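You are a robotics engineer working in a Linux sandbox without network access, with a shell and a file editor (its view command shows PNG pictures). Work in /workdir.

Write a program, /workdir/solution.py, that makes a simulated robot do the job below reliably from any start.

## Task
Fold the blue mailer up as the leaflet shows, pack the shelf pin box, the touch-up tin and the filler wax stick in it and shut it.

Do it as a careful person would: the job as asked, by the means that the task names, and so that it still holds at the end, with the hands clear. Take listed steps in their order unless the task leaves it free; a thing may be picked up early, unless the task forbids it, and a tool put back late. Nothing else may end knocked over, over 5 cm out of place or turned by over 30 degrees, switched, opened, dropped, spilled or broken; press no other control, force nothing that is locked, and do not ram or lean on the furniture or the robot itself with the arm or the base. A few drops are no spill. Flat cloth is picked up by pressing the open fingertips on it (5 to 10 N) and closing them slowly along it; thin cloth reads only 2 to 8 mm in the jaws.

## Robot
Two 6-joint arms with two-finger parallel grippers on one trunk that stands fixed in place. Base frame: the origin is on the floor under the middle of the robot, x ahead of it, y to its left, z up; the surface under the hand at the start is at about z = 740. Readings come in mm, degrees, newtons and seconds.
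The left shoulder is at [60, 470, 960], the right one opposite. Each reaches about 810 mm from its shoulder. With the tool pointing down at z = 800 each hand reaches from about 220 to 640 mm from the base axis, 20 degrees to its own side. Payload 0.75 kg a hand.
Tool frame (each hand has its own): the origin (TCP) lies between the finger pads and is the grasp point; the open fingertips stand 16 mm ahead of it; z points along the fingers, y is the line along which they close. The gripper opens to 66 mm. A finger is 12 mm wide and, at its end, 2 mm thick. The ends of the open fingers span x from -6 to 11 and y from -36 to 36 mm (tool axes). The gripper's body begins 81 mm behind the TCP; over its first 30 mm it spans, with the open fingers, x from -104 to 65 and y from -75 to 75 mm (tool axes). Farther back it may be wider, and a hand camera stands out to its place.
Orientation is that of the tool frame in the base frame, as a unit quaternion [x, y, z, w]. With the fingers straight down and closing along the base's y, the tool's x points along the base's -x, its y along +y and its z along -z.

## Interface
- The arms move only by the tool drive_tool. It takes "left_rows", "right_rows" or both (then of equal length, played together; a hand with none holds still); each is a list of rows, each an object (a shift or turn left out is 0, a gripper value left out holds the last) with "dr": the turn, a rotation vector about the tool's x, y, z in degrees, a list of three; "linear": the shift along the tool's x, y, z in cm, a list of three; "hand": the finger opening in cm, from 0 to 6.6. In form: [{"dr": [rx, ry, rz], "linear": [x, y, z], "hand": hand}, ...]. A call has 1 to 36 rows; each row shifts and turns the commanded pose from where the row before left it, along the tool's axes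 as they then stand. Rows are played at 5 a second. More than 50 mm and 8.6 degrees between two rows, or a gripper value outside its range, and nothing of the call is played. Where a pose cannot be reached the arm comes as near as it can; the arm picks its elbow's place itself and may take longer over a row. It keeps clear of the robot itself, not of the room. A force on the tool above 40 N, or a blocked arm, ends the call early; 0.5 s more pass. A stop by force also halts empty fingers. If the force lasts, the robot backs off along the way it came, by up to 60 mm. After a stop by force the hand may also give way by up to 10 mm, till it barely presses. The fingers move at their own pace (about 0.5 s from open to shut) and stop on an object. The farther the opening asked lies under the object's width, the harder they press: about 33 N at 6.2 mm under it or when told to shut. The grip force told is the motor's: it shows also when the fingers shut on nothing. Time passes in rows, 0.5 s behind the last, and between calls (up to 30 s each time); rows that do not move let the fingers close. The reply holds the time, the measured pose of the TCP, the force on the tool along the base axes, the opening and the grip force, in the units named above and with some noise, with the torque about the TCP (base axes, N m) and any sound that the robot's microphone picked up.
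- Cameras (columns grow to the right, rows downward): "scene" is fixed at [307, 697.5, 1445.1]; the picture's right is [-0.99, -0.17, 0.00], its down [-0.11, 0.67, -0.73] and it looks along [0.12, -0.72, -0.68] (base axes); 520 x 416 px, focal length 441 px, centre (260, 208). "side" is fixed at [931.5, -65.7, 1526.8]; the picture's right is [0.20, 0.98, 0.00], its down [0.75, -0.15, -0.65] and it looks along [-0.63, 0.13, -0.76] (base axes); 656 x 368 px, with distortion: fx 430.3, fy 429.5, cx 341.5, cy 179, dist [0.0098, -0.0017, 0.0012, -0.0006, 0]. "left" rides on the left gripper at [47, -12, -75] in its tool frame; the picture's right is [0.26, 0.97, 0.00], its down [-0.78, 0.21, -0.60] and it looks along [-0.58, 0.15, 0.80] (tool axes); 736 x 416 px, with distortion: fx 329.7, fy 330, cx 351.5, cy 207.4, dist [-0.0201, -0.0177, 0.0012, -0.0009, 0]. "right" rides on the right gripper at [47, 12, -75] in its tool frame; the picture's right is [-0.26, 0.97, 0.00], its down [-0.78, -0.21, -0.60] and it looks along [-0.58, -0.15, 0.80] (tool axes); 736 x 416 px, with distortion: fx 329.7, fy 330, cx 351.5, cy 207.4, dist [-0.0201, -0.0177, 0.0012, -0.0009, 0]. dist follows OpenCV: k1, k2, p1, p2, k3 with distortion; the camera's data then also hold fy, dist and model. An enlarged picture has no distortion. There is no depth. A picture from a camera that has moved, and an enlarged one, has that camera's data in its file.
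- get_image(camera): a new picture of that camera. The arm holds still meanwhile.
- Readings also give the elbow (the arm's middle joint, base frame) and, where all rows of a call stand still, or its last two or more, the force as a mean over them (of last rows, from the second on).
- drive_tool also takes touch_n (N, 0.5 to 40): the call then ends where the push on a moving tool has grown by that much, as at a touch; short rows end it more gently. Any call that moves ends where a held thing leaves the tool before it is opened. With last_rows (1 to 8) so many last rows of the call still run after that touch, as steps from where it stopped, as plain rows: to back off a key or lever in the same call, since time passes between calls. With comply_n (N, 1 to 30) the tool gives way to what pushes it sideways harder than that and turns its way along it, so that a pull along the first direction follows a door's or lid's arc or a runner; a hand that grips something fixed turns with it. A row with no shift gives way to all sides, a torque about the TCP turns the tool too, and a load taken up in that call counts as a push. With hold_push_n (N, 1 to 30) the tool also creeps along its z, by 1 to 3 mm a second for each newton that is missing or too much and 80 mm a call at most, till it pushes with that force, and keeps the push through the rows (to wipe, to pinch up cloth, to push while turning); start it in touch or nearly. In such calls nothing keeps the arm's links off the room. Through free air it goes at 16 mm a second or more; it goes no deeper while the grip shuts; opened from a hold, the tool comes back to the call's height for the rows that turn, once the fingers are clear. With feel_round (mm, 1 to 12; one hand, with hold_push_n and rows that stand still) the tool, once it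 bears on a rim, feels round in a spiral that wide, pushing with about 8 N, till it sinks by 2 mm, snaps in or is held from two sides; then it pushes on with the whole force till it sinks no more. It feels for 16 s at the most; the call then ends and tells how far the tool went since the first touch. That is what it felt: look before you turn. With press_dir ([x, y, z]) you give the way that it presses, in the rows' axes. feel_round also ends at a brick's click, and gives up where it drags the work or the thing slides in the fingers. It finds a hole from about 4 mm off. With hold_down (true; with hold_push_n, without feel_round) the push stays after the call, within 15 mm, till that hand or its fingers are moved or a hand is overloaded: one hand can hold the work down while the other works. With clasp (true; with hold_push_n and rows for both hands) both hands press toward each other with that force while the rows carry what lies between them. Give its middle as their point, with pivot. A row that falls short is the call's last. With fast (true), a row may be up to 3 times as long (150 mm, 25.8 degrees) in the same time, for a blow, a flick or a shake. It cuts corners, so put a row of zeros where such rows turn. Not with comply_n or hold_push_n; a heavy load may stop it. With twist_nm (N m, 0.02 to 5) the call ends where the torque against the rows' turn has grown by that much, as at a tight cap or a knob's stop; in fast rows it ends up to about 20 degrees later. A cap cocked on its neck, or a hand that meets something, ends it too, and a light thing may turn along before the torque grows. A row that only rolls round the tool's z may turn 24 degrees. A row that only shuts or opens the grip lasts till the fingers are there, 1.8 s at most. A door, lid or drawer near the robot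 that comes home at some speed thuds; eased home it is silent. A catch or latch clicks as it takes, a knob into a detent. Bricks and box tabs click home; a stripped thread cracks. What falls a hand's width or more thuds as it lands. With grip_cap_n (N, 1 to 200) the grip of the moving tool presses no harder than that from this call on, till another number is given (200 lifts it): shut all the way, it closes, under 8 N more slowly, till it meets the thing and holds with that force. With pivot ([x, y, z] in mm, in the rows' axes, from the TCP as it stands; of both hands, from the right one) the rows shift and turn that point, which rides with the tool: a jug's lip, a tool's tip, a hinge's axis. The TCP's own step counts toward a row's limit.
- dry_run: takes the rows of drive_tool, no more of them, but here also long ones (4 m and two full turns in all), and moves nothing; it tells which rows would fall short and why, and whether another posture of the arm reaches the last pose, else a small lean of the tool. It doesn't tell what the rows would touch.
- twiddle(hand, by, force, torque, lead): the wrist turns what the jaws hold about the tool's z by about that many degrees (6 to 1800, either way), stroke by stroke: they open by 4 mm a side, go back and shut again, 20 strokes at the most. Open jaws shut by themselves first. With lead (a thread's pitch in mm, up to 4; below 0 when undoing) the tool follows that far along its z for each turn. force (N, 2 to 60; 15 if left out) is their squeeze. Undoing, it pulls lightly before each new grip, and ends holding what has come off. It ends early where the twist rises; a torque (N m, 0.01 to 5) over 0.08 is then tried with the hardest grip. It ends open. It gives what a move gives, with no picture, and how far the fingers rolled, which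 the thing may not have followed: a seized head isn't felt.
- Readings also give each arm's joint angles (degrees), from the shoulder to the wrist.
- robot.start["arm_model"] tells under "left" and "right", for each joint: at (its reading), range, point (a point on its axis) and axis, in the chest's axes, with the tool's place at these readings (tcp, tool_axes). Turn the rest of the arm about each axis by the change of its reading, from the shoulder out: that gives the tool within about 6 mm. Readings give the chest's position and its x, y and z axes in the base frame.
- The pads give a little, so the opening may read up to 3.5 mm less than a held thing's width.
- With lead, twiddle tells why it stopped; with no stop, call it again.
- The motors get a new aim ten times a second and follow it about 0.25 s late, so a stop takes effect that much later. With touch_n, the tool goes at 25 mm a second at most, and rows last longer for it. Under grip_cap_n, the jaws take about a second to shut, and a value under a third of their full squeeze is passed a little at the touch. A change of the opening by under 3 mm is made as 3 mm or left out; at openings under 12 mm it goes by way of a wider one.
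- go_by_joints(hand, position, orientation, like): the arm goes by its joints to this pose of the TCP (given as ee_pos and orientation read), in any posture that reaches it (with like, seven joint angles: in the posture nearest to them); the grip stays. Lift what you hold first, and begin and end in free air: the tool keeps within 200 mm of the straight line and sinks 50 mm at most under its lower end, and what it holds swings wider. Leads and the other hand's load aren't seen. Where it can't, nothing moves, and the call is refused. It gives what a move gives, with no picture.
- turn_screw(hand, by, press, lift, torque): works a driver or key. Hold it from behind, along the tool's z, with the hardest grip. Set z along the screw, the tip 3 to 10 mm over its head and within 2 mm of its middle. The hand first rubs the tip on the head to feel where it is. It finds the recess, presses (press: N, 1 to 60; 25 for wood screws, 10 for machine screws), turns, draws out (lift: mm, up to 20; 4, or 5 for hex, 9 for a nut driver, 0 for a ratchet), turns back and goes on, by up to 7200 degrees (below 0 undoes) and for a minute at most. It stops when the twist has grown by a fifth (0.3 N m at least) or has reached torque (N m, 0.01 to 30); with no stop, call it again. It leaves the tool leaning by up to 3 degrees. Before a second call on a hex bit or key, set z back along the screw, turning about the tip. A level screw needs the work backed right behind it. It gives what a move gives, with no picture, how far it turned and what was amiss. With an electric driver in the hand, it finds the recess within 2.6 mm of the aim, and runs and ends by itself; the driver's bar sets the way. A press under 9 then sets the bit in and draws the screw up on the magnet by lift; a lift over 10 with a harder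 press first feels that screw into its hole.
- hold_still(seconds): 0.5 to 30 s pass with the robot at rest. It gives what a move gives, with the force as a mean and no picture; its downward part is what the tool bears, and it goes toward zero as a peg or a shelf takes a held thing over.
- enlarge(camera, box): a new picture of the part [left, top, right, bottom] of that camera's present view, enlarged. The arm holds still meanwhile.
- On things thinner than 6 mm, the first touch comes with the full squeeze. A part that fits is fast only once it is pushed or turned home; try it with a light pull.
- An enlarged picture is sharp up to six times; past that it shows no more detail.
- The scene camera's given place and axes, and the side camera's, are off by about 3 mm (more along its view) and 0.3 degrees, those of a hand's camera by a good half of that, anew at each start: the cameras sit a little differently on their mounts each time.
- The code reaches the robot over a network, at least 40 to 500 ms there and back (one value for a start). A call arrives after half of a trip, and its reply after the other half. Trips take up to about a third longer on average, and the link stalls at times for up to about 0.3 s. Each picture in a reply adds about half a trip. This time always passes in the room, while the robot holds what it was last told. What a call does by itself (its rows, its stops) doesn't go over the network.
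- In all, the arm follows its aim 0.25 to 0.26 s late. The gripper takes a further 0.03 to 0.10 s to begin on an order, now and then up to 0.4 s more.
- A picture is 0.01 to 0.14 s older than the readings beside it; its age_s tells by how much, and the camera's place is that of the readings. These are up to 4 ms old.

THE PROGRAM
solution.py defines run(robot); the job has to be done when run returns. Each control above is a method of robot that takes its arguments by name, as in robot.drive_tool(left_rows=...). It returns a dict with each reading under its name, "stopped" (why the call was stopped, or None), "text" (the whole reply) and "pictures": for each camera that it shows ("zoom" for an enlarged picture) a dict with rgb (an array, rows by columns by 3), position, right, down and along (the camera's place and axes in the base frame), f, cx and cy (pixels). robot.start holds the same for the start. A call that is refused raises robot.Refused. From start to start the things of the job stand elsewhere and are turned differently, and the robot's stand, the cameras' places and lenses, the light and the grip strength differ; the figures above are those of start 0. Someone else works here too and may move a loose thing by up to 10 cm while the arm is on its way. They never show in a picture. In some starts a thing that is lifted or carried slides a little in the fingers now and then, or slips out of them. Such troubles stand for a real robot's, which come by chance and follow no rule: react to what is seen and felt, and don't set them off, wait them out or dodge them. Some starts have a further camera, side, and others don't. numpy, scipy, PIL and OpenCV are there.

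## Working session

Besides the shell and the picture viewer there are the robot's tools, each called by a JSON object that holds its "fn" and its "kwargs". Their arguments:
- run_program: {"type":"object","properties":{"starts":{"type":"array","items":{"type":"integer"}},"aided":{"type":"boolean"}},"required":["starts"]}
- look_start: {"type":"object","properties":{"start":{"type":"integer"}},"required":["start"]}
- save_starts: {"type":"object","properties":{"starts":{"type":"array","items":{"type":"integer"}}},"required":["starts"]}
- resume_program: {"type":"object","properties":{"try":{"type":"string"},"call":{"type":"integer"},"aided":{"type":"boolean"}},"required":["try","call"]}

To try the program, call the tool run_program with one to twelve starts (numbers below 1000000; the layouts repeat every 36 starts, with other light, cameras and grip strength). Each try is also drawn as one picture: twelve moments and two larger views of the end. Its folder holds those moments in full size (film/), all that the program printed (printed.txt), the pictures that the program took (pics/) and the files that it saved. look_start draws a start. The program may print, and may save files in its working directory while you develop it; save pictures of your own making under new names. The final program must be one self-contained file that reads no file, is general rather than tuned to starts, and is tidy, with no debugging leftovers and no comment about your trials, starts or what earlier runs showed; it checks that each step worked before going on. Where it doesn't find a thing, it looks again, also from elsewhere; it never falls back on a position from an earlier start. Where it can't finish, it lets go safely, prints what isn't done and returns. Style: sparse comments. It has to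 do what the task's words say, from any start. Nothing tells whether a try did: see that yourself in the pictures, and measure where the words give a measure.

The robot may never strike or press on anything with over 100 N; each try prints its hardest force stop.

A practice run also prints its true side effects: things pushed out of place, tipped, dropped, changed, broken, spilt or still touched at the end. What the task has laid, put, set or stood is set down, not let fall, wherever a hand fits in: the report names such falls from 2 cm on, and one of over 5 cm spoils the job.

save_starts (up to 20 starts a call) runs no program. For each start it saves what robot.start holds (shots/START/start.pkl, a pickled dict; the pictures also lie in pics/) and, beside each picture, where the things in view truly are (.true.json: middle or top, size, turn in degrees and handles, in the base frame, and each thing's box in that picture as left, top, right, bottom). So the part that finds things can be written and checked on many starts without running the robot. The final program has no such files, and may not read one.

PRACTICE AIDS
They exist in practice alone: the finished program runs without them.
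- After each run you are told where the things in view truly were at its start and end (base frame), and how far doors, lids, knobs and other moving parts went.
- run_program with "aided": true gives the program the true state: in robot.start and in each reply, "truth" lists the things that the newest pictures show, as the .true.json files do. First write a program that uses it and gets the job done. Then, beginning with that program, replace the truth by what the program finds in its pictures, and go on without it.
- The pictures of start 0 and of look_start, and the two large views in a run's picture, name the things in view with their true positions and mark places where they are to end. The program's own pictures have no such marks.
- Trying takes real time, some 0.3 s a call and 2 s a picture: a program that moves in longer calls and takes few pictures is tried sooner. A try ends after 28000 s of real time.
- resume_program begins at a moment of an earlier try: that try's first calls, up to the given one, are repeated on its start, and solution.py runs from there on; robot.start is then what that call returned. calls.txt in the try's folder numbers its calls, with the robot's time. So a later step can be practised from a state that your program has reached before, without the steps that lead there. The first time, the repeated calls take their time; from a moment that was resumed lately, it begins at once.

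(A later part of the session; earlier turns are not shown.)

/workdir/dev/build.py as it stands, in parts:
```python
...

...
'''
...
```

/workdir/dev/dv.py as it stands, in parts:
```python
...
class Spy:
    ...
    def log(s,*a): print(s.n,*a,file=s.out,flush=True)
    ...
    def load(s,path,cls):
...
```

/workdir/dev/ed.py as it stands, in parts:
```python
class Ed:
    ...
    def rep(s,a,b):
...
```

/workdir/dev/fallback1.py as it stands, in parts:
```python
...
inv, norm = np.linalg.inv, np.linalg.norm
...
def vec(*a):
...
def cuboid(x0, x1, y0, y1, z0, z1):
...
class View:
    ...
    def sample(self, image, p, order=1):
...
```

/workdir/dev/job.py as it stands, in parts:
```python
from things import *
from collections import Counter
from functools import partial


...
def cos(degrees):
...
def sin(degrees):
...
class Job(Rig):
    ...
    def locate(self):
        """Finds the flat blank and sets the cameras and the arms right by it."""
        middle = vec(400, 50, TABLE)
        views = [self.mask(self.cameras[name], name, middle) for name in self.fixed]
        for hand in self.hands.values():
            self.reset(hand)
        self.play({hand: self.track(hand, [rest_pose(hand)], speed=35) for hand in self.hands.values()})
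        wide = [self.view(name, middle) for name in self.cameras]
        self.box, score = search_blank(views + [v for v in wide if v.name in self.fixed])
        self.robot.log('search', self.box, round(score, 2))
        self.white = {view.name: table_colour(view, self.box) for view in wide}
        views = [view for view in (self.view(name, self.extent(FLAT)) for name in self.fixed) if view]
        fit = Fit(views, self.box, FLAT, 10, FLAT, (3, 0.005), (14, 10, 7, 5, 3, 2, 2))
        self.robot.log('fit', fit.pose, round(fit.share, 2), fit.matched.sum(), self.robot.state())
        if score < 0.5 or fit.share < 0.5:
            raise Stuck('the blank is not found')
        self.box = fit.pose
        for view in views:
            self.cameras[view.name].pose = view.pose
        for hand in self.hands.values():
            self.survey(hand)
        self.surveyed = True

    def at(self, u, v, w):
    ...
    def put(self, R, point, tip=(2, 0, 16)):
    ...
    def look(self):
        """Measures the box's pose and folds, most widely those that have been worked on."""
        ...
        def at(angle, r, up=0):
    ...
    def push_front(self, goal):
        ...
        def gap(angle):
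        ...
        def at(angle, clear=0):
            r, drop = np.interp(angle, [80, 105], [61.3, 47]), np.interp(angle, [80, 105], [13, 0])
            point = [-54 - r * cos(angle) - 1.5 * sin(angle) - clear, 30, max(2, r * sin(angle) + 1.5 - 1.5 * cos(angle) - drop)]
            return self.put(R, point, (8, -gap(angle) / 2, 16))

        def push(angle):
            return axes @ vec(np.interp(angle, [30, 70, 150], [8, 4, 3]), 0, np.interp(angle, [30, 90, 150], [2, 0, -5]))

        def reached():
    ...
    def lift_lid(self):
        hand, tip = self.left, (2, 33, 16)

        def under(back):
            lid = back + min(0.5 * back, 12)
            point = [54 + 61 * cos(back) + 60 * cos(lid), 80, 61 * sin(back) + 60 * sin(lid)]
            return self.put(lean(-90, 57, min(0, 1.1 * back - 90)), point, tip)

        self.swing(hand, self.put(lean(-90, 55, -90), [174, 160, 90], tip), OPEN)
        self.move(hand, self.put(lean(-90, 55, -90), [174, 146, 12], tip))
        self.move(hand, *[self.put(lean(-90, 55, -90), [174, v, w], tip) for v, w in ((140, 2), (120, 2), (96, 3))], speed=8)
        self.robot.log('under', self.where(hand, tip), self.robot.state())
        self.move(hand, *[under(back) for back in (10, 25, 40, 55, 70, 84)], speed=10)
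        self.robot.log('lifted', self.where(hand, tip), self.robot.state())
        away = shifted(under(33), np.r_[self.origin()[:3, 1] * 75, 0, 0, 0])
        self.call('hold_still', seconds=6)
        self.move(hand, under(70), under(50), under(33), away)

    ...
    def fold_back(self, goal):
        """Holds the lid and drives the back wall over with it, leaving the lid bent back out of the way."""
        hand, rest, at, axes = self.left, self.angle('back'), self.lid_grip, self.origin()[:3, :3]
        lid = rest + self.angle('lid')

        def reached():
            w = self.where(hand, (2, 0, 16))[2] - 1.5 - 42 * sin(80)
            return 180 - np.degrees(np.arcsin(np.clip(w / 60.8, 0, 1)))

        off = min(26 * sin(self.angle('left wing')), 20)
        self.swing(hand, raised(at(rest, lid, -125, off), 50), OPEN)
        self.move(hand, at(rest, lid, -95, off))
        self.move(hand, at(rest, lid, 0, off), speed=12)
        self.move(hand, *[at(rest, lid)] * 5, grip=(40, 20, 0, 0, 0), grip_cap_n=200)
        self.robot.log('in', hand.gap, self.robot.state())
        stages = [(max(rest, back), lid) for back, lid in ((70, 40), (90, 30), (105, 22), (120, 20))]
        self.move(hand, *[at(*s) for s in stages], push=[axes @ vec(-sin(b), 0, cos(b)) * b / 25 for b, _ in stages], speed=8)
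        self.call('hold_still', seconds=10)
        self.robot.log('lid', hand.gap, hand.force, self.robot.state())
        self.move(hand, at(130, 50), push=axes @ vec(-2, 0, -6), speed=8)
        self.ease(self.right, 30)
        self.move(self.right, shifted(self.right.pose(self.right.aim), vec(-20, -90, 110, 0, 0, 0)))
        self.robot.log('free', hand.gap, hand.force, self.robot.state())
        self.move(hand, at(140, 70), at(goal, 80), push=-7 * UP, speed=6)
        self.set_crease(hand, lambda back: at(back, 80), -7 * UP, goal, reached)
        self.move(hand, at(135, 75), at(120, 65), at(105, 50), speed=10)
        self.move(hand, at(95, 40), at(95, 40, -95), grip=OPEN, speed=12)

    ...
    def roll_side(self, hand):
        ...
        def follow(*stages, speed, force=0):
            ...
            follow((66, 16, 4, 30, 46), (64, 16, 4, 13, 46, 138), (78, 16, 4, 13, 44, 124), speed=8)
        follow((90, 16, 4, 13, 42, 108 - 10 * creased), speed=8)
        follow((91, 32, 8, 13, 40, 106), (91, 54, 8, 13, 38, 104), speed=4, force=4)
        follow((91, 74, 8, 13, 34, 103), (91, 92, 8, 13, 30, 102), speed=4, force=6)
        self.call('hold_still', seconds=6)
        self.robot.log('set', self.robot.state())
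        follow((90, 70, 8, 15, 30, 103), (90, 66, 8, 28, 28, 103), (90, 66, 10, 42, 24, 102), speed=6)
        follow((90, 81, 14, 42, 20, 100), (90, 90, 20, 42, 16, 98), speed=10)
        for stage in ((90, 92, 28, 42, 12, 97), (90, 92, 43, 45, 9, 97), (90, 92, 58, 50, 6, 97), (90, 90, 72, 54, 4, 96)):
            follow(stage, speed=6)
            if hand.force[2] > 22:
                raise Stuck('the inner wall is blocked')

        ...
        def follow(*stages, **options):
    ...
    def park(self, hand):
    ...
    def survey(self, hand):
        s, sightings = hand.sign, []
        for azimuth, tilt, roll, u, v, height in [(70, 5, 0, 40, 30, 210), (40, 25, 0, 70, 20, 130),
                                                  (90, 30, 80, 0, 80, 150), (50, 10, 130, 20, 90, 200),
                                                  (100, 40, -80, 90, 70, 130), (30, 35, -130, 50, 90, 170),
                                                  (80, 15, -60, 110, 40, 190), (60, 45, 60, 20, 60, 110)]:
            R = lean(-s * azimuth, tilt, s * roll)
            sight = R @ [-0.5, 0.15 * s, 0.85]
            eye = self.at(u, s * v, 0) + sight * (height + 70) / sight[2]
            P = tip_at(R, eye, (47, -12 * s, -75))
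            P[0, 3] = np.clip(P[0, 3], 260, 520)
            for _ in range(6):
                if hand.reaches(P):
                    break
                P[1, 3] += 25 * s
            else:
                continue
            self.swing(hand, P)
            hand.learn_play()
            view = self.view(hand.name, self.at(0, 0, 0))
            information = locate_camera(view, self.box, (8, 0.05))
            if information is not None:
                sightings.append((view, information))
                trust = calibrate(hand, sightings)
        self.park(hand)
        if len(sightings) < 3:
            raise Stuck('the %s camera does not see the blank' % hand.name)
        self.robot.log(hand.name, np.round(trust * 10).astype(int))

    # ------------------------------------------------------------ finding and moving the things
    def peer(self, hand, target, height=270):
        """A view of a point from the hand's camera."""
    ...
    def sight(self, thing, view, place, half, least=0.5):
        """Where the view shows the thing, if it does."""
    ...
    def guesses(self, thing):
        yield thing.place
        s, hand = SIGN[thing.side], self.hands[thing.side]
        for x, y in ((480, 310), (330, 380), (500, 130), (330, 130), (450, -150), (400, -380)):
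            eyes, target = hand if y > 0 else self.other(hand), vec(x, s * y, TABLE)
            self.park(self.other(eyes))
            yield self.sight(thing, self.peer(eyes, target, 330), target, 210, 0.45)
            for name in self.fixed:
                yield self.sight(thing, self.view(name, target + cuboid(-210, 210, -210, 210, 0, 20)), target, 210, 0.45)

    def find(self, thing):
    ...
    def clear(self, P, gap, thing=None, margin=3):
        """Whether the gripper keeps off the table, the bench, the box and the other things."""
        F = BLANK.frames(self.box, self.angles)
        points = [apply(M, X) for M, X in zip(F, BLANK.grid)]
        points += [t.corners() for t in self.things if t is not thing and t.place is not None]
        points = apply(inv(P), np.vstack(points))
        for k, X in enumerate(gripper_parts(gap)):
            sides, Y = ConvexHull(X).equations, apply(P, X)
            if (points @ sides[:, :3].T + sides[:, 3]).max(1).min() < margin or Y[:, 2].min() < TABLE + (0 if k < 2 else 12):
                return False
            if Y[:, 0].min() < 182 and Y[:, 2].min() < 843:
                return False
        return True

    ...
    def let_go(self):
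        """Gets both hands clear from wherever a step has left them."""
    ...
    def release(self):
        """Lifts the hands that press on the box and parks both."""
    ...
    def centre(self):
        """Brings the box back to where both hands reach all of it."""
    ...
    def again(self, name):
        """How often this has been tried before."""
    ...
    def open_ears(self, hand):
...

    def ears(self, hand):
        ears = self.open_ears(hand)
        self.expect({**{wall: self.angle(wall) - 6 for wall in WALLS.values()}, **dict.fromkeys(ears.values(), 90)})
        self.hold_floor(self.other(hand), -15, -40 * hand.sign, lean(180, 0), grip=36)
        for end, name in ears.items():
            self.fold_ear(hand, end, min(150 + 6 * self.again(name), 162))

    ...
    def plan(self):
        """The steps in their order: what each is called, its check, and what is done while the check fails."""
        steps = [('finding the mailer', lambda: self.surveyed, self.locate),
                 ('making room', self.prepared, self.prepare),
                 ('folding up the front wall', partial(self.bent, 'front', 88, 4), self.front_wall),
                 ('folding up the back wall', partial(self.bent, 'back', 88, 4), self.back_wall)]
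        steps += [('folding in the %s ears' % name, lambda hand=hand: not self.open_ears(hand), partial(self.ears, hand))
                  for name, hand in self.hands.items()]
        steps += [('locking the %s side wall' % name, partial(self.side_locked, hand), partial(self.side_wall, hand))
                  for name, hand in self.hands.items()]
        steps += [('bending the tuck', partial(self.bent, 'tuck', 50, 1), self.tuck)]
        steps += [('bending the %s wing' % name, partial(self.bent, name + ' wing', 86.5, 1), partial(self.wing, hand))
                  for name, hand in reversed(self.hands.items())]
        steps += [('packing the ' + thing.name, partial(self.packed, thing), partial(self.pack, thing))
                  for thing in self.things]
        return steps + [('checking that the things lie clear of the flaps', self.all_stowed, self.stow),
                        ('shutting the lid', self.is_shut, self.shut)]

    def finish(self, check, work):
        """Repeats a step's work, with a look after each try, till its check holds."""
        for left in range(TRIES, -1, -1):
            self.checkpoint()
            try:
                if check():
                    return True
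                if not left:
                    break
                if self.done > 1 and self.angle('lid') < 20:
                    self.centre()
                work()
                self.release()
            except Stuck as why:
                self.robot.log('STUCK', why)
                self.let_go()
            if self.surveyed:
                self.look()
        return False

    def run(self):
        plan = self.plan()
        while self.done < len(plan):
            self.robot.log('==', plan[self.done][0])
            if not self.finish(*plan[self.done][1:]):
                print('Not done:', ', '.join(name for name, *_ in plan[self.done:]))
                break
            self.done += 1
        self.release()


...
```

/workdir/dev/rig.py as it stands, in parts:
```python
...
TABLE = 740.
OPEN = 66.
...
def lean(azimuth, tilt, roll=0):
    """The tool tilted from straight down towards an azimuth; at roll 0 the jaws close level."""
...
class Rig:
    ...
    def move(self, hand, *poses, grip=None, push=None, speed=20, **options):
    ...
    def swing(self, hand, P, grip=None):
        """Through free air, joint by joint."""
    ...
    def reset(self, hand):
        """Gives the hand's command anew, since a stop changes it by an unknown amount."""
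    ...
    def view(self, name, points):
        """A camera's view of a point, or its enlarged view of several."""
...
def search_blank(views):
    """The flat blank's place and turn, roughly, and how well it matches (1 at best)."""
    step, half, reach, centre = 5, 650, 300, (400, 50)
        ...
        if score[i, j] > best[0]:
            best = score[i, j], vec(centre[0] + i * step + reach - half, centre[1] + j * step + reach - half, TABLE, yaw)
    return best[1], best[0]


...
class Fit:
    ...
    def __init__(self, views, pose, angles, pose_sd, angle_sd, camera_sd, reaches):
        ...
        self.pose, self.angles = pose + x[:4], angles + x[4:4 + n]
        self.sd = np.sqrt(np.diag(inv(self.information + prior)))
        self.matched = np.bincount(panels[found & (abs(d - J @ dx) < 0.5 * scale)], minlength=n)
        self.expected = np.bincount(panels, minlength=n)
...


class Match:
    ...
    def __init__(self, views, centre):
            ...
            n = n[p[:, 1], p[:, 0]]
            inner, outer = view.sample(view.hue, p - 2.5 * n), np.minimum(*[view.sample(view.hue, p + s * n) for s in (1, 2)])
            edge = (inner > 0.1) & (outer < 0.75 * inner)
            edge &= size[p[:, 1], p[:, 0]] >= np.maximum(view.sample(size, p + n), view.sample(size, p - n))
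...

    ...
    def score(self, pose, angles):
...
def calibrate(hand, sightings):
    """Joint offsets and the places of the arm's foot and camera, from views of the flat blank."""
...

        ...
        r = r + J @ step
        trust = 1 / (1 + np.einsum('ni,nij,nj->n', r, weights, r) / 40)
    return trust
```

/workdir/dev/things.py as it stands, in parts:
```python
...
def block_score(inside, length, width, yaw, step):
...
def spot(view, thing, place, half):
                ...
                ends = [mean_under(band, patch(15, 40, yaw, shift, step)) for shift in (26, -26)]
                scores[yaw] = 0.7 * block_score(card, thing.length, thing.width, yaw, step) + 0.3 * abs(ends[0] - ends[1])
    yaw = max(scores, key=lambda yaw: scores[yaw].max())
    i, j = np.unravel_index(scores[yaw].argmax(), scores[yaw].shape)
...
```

```bash
cd /workdir && python3 - <<'E'
import json,glob
fs=sorted(glob.glob('/workdir/shots/*/pics/*scene*.true.json'))
print({json.load(open(f))['things'][0].get('foot_top_z',[0])[0] for f in fs})
E
cd dev && python3 - <<'E'
from ed import Ed
r=Ed('rig.py')
r.rep("        self.sd = np.sqrt(np.diag(inv(self.information + prior)))\n","")
r.rep("""            best = score[i, j], vec(centre[0] + i * step + reach - half, centre[1] + j * step + reach - half, TABLE, yaw)
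""","""            best = score[i, j], vec(*(vec(i, j) * step + centre + reach - half), TABLE, yaw)
""")
r.rep("""            inner, outer = view.sample(view.hue, p - 2.5 * n), np.minimum(*[view.sample(view.hue, p + s * n) for s in (1, 2)])
""","""            inner = view.sample(view.hue, p - 2.5 * n)
            outer = np.minimum(*[view.sample(view.hue, p + s * n) for s in (1, 2)])
""")
r.rep("""        trust = 1 / (1 + np.einsum('ni,nij,nj->n', r, weights, r) / 40)
    return trust
""","""        trust = 1 / (1 + np.einsum('ni,nij,nj->n', r, weights, r) / 40)
""")
t=Ed('things.py')
t.rep("""                scores[yaw] = 0.7 * block_score(card, thing.length, thing.width, yaw, step) + 0.3 * abs(ends[0] - ends[1])
""","""                block = block_score(card, thing.length, thing.width, yaw, step)
                scores[yaw] = 0.7 * block + 0.3 * abs(ends[0] - ends[1])
""")
j=Ed('job.py')
j.rep("from collections import Counter\n","from collections import Counter\nfrom contextlib import suppress\n")
j.rep("trust = calibrate(hand, sightings)","calibrate(hand, sightings)")
j.rep("        self.robot.log(hand.name, np.round(trust * 10).astype(int))\n","")
j.rep("""            point = [-54 - r * cos(angle) - 1.5 * sin(angle) - clear, 30, max(2, r * sin(angle) + 1.5 - 1.5 * cos(angle) - drop)]
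            return self.put(R, point, (8, -gap(angle) / 2, 16))
""","""            u, w = -54 - r * cos(angle) - 1.5 * sin(angle) - clear, r * sin(angle) + 1.5 - 1.5 * cos(angle) - drop
            return self.put(R, [u, 30, max(2, w)], (8, -gap(angle) / 2, 16))
""")
j.rep("""            return axes @ vec(np.interp(angle, [30, 70, 150], [8, 4, 3]), 0, np.interp(angle, [30, 90, 150], [2, 0, -5]))
""","""            forward, up = np.interp(angle, [30, 70, 150], [8, 4, 3]), np.interp(angle, [30, 90, 150], [2, 0, -5])
            return axes @ vec(forward, 0, up)
""")
j.rep("        hand, tip = self.left, (2, 33, 16)\n","        hand, tip, R = self.left, (2, 33, 16), lean(-90, 55, -90)\n")
j.rep("self.swing(hand, self.put(lean(-90, 55, -90), [174, 160, 90], tip), OPEN)","self.swing(hand, self.put(R, [174, 160, 90], tip), OPEN)")
j.rep("self.move(hand, self.put(lean(-90, 55, -90), [174, 146, 12], tip))","self.move(hand, self.put(R, [174, 146, 12], tip))")
j.rep("*[self.put(lean(-90, 55, -90), [174, v, w], tip)","*[self.put(R, [174, v, w], tip)")
j.rep("""        self.move(hand, *[at(*s) for s in stages], push=[axes @ vec(-sin(b), 0, cos(b)) * b / 25 for b, _ in stages], speed=8)
""","""        pushes = [axes @ vec(-sin(back), 0, cos(back)) * back / 25 for back, _ in stages]
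        self.move(hand, *[at(*stage) for stage in stages], push=pushes, speed=8)
""")
j.rep("""        for stage in ((90, 92, 28, 42, 12, 97), (90, 92, 43, 45, 9, 97), (90, 92, 58, 50, 6, 97), (90, 90, 72, 54, 4, 96)):
            follow(stage, speed=6)
""","""        for stage in ((92, 28, 42, 12, 97), (92, 43, 45, 9, 97), (92, 58, 50, 6, 97), (90, 72, 54, 4, 96)):
            follow((90, *stage), speed=6)
""")
j.rep("""                yield self.sight(thing, self.view(name, target + cuboid(-210, 210, -210, 210, 0, 20)), target, 210, 0.45)
""","""                view = self.view(name, target + cuboid(-210, 210, -210, 210, 0, 20))
                yield self.sight(thing, view, target, 210, 0.45)
""")
j.rep("""            if (points @ sides[:, :3].T + sides[:, 3]).max(1).min() < margin or Y[:, 2].min() < TABLE + (0 if k < 2 else 12):
                return False
            if Y[:, 0].min() < 182 and Y[:, 2].min() < 843:
                return False
""","""            if (points @ sides[:, :3].T + sides[:, 3]).max(1).min() < margin:
                return False
            if Y[:, 2].min() < TABLE + (0 if k < 2 else 12) or Y[:, 0].min() < 182 and Y[:, 2].min() < 843:
                return False
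""")
j.rep("""        steps += [('folding in the %s ears' % name, lambda hand=hand: not self.open_ears(hand), partial(self.ears, hand))
""","""        steps += [('folding in the %s ears' % name, partial(self.ears_in, hand), partial(self.ears, hand))
""")
j.rep("""    def ears(self, hand):
""","""    def ears_in(self, hand):
        return not self.open_ears(hand)

    def ears(self, hand):
""")
j.rep("""        wide = [self.view(name, middle) for name in self.cameras]
        self.box, score = search_blank(views + [v for v in wide if v.name in self.fixed])
""","""        if self.again('locate'):
            for hand in self.hands.values():
                views.append(self.peer(hand, middle + (0, 120 * hand.sign, 0), 330))
                self.park(hand)
        wide = [self.view(name, middle) for name in self.cameras]
        self.box, score = search_blank([v for v in views if v] + [v for v in wide if v.name in self.fixed])
""")
j.rep("""            self.reset(hand)
            self.park(hand)

    # ------------------------------------------------------------ making room""","""            self.reset(hand)
            with suppress(Stuck):
                self.park(hand)

    # ------------------------------------------------------------ making room""")
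j.rep("""            if self.surveyed:
                self.look()
        return False
""","""            if self.surveyed:
                with suppress(Stuck):
                    self.look()
        return False
""")
j.rep("""            self.done += 1
        self.release()
""","""            self.done += 1
        self.let_go()
""")
b=Ed('build.py')
b.rep("from collections import Counter\n","from collections import Counter\nfrom contextlib import suppress\n")
E
cd /workdir && python3 dev/build.py && python3 dev/unused.py && python3 dev/fake.py 2>&1 | tail -5; cat dev/dv.py | head -90
```

```text
{740.0}
1893 lines; longest 120
undefined set()
undefined self attrs set()
CLOSE roll_side:378 follow:352 (6, 'right', 'rail/cam')
CLOSE side_wall:972 seat_tabs:388 (6, 'right', 'rail/cam')
CLOSE side_wall:972 seat_tabs:397 (10, 'right', 'rail/cam')
CLOSE side_wall:972 seat_tabs:408 (10, 'left', 'rail/cam')
CLOSE side_wall:973 ease:122 (10, 'left', 'cam/rail')
import pickle, os, time
from PIL import Image
from rig import *
import fitcam
np.set_printoptions(precision=1,suppress=True,linewidth=200)
KEY=lambda n:{'front wall':'front','back wall':'back','tuck flap':'tuck'}.get(n,n.replace(' wall top',' top').replace(' wall','').replace('lid wing','wing'))
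SH=[''.join(w[0] for w in n.split()) if ' ' in n else n for n in BLANK.names]
class Spy:
    def __init__(s,robot):
        s.r=robot; s.start=robot.start; s.Refused=robot.Refused; s.n=0; s.truth={}; s.fresh=set(); s.k=0; s.out=open('log.txt','a'); s.note(robot.start); s.t=0
    def note(s,r):
        if r.get('truth'):
            s.fresh=set()
            for t in r['truth']: k=KEY(t['name'].replace('blue mailer ','')); s.truth[k]=t; s.fresh.add(k)
    def log(s,*a): print(s.n,*a,file=s.out,flush=True)
    def __getattr__(s,f):
        def call(**kw):
            s.n+=1
            try: r=getattr(s.r,f)(**kw)
            except Exception as e: s.log('REFUSED',f,str(e)[:300]); raise
            s.note(r); s.t=r.get('t',s.t)
            ex={k:v for k,v in r.items() if not any(x in k for x in ('ee_pos','orientation','force','torque','finger_gap','joint','elbow','chest','pictures','truth','text','stopped','taken','times;','stops so far')) and k!='t'}
            if ex or r['stopped']: s.log('NOTE',f,r['stopped'],ex)
            return r
        return call
    def state(s):
        m=s.truth.get('blue mailer')
        if not m: return ''
        return f"T {m['centre'][0]:.0f},{m['centre'][1]:.0f},{m['yaw']+90:.0f} "+(f"tilt{m['tilt']} " if m['tilt'] else '')+' '.join(f"{h}={s.truth[n]['now']:.0f}{'' if n in s.fresh else '?'}" for h,n in zip(SH,BLANK.names) if n in s.fresh and abs(s.truth[n]['now'])>2 and abs(s.truth[n]['now']-90)>2)
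    def save(s,name,obj):
        r=obj.robot; obj.robot=None
        if obj.done:
            for v in obj.cameras.values(): v.rgb=v.blue=v.hue=v.slope=v.hidden=None
        pickle.dump((obj.__dict__,s.n,s.truth),open(name+'.st','wb')); obj.robot=r
    def load(s,path,cls):
        d,s.n,s.truth=pickle.load(open(path,'rb')); o=cls.__new__(cls); o.__dict__.update(dict(clicks=0,locked=[],settled=[],surveyed=True,lid_home=False)); o.__dict__.update(d); o.robot=s; return o
    def img(s,rgb,name):
        s.k+=1; Image.fromarray(np.asarray(rgb).astype(np.uint8)).save(f'p{s.k:03d}_{s.n}_{name}.png')
def angs(a): return ' '.join(f'{h}={x:.0f}' for h,x in zip(SH,a) if abs(x)>0.7)
def true_box(j):
    m=j.robot.truth['blue mailer']; return vec(m['centre'][0],m['centre'][1],740,m['yaw']+90)
def snap(j,name='z',cams=None,r=130,c=(30,0,50)):
    for cam in cams or j.fixed:
        v=j.view(cam,j.at(*c)+cuboid(-r,r,-r,r,-r/2,r/2))
        if v: j.robot.img(v.rgb,name+'_'+cam)
def where(j,h,tip):
    return apply(inv(j.origin()),apply(h.pose(),tip))
FAKE=[]
def true_angles(j):
    return np.array([j.robot.truth[n]['now'] if n in j.robot.truth else 0. for n in BLANK.names])
import job
job.Job.snap=lambda j,*a,**k: None if FAKE else snap(j,*a,**k)
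job.TRIES=5
def _checkpoint(j):
    if not FAKE and getattr(j.robot,'last',None)!=j.robot.n: j.robot.last=j.robot.n; j.robot.save(f's{j.robot.n}',j)
job.Job.checkpoint=_checkpoint
def _looked(j,views,fit,expected):
    s=j.robot; s.k+=1; txt=''
    if 'blue mailer' in s.truth:
        tb=true_box(j); ta=true_angles(j); e=j.box-tb
        txt=f'err {e[[0,1,3]]} '+' '.join(f"!{h}:{t:.0f}" for h,n,a,t in zip(SH,BLANK.names,j.angles,ta) if n in s.fresh and abs(a-t)>3.5)
    s.log('LOOK',f'v{s.k}',j.box[[0,1,3]],f'{fit.share:.2f}',' '.join(f'{SH[i]}={j.angles[i]:.0f}' for i in sorted(expected)),txt)
    pickle.dump(dict(box=j.box,angles=j.angles,expected=expected,truth=dict(s.truth),fresh=set(s.fresh),views=[pack_view(v) for v in views]),open(f'v{s.k:03d}.pkl','wb'))
job.Job.looked=_looked
def _seen(j,view,thing,score,place):
    if view is None or FAKE: return
    t=j.robot.truth.get(thing.name); s=j.robot; e=''
    if t and place is not None: e=f"err {place[:2]-t['centre'][:2]} {(place[3]-t['yaw']+90)%180-90 if thing.length!=thing.width else 0:.0f}"+('' if thing.name in s.fresh else '?')
    s.k+=1; s.log('see',f'i{s.k}',thing.name[:5],view.name,round(float(score),2),place if place is None else place[[0,1,3]].round(),e)
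    pickle.dump(dict(thing=thing.name,truth=t,place=place,views=[pack_view(view)]),open(f'i{s.k:03d}.pkl','wb'))
job.Job.seen=_seen
def pack_view(v): return dict(name=v.name,pose=v.pose,f=v.f,centre=v.centre,dist=v.dist,rgb=v.rgb.astype(np.uint8),hidden=v.hidden)
def unpack_view(d):
    v=View(dict(right=[1,0,0],down=[0,1,0],along=[0,0,1],position=[0,0,0],f=1,cx=0,cy=0,rgb=d['rgb'][:8,:8]))
    v.__dict__.update(d); v.rgb=d['rgb'].astype(np.float32); v.size=vec(*v.rgb.shape[1::-1])
    red,green,blue=np.moveaxis(v.rgb,2,0); v.blue=blue-red; v.hue=v.blue/(red+green+blue+30); v.slope=np.gradient(v.blue)[::-1]
    return v
```

```bash
cd /workdir && cp solution.py dev/built_076.py
```

```text
(no output)
```

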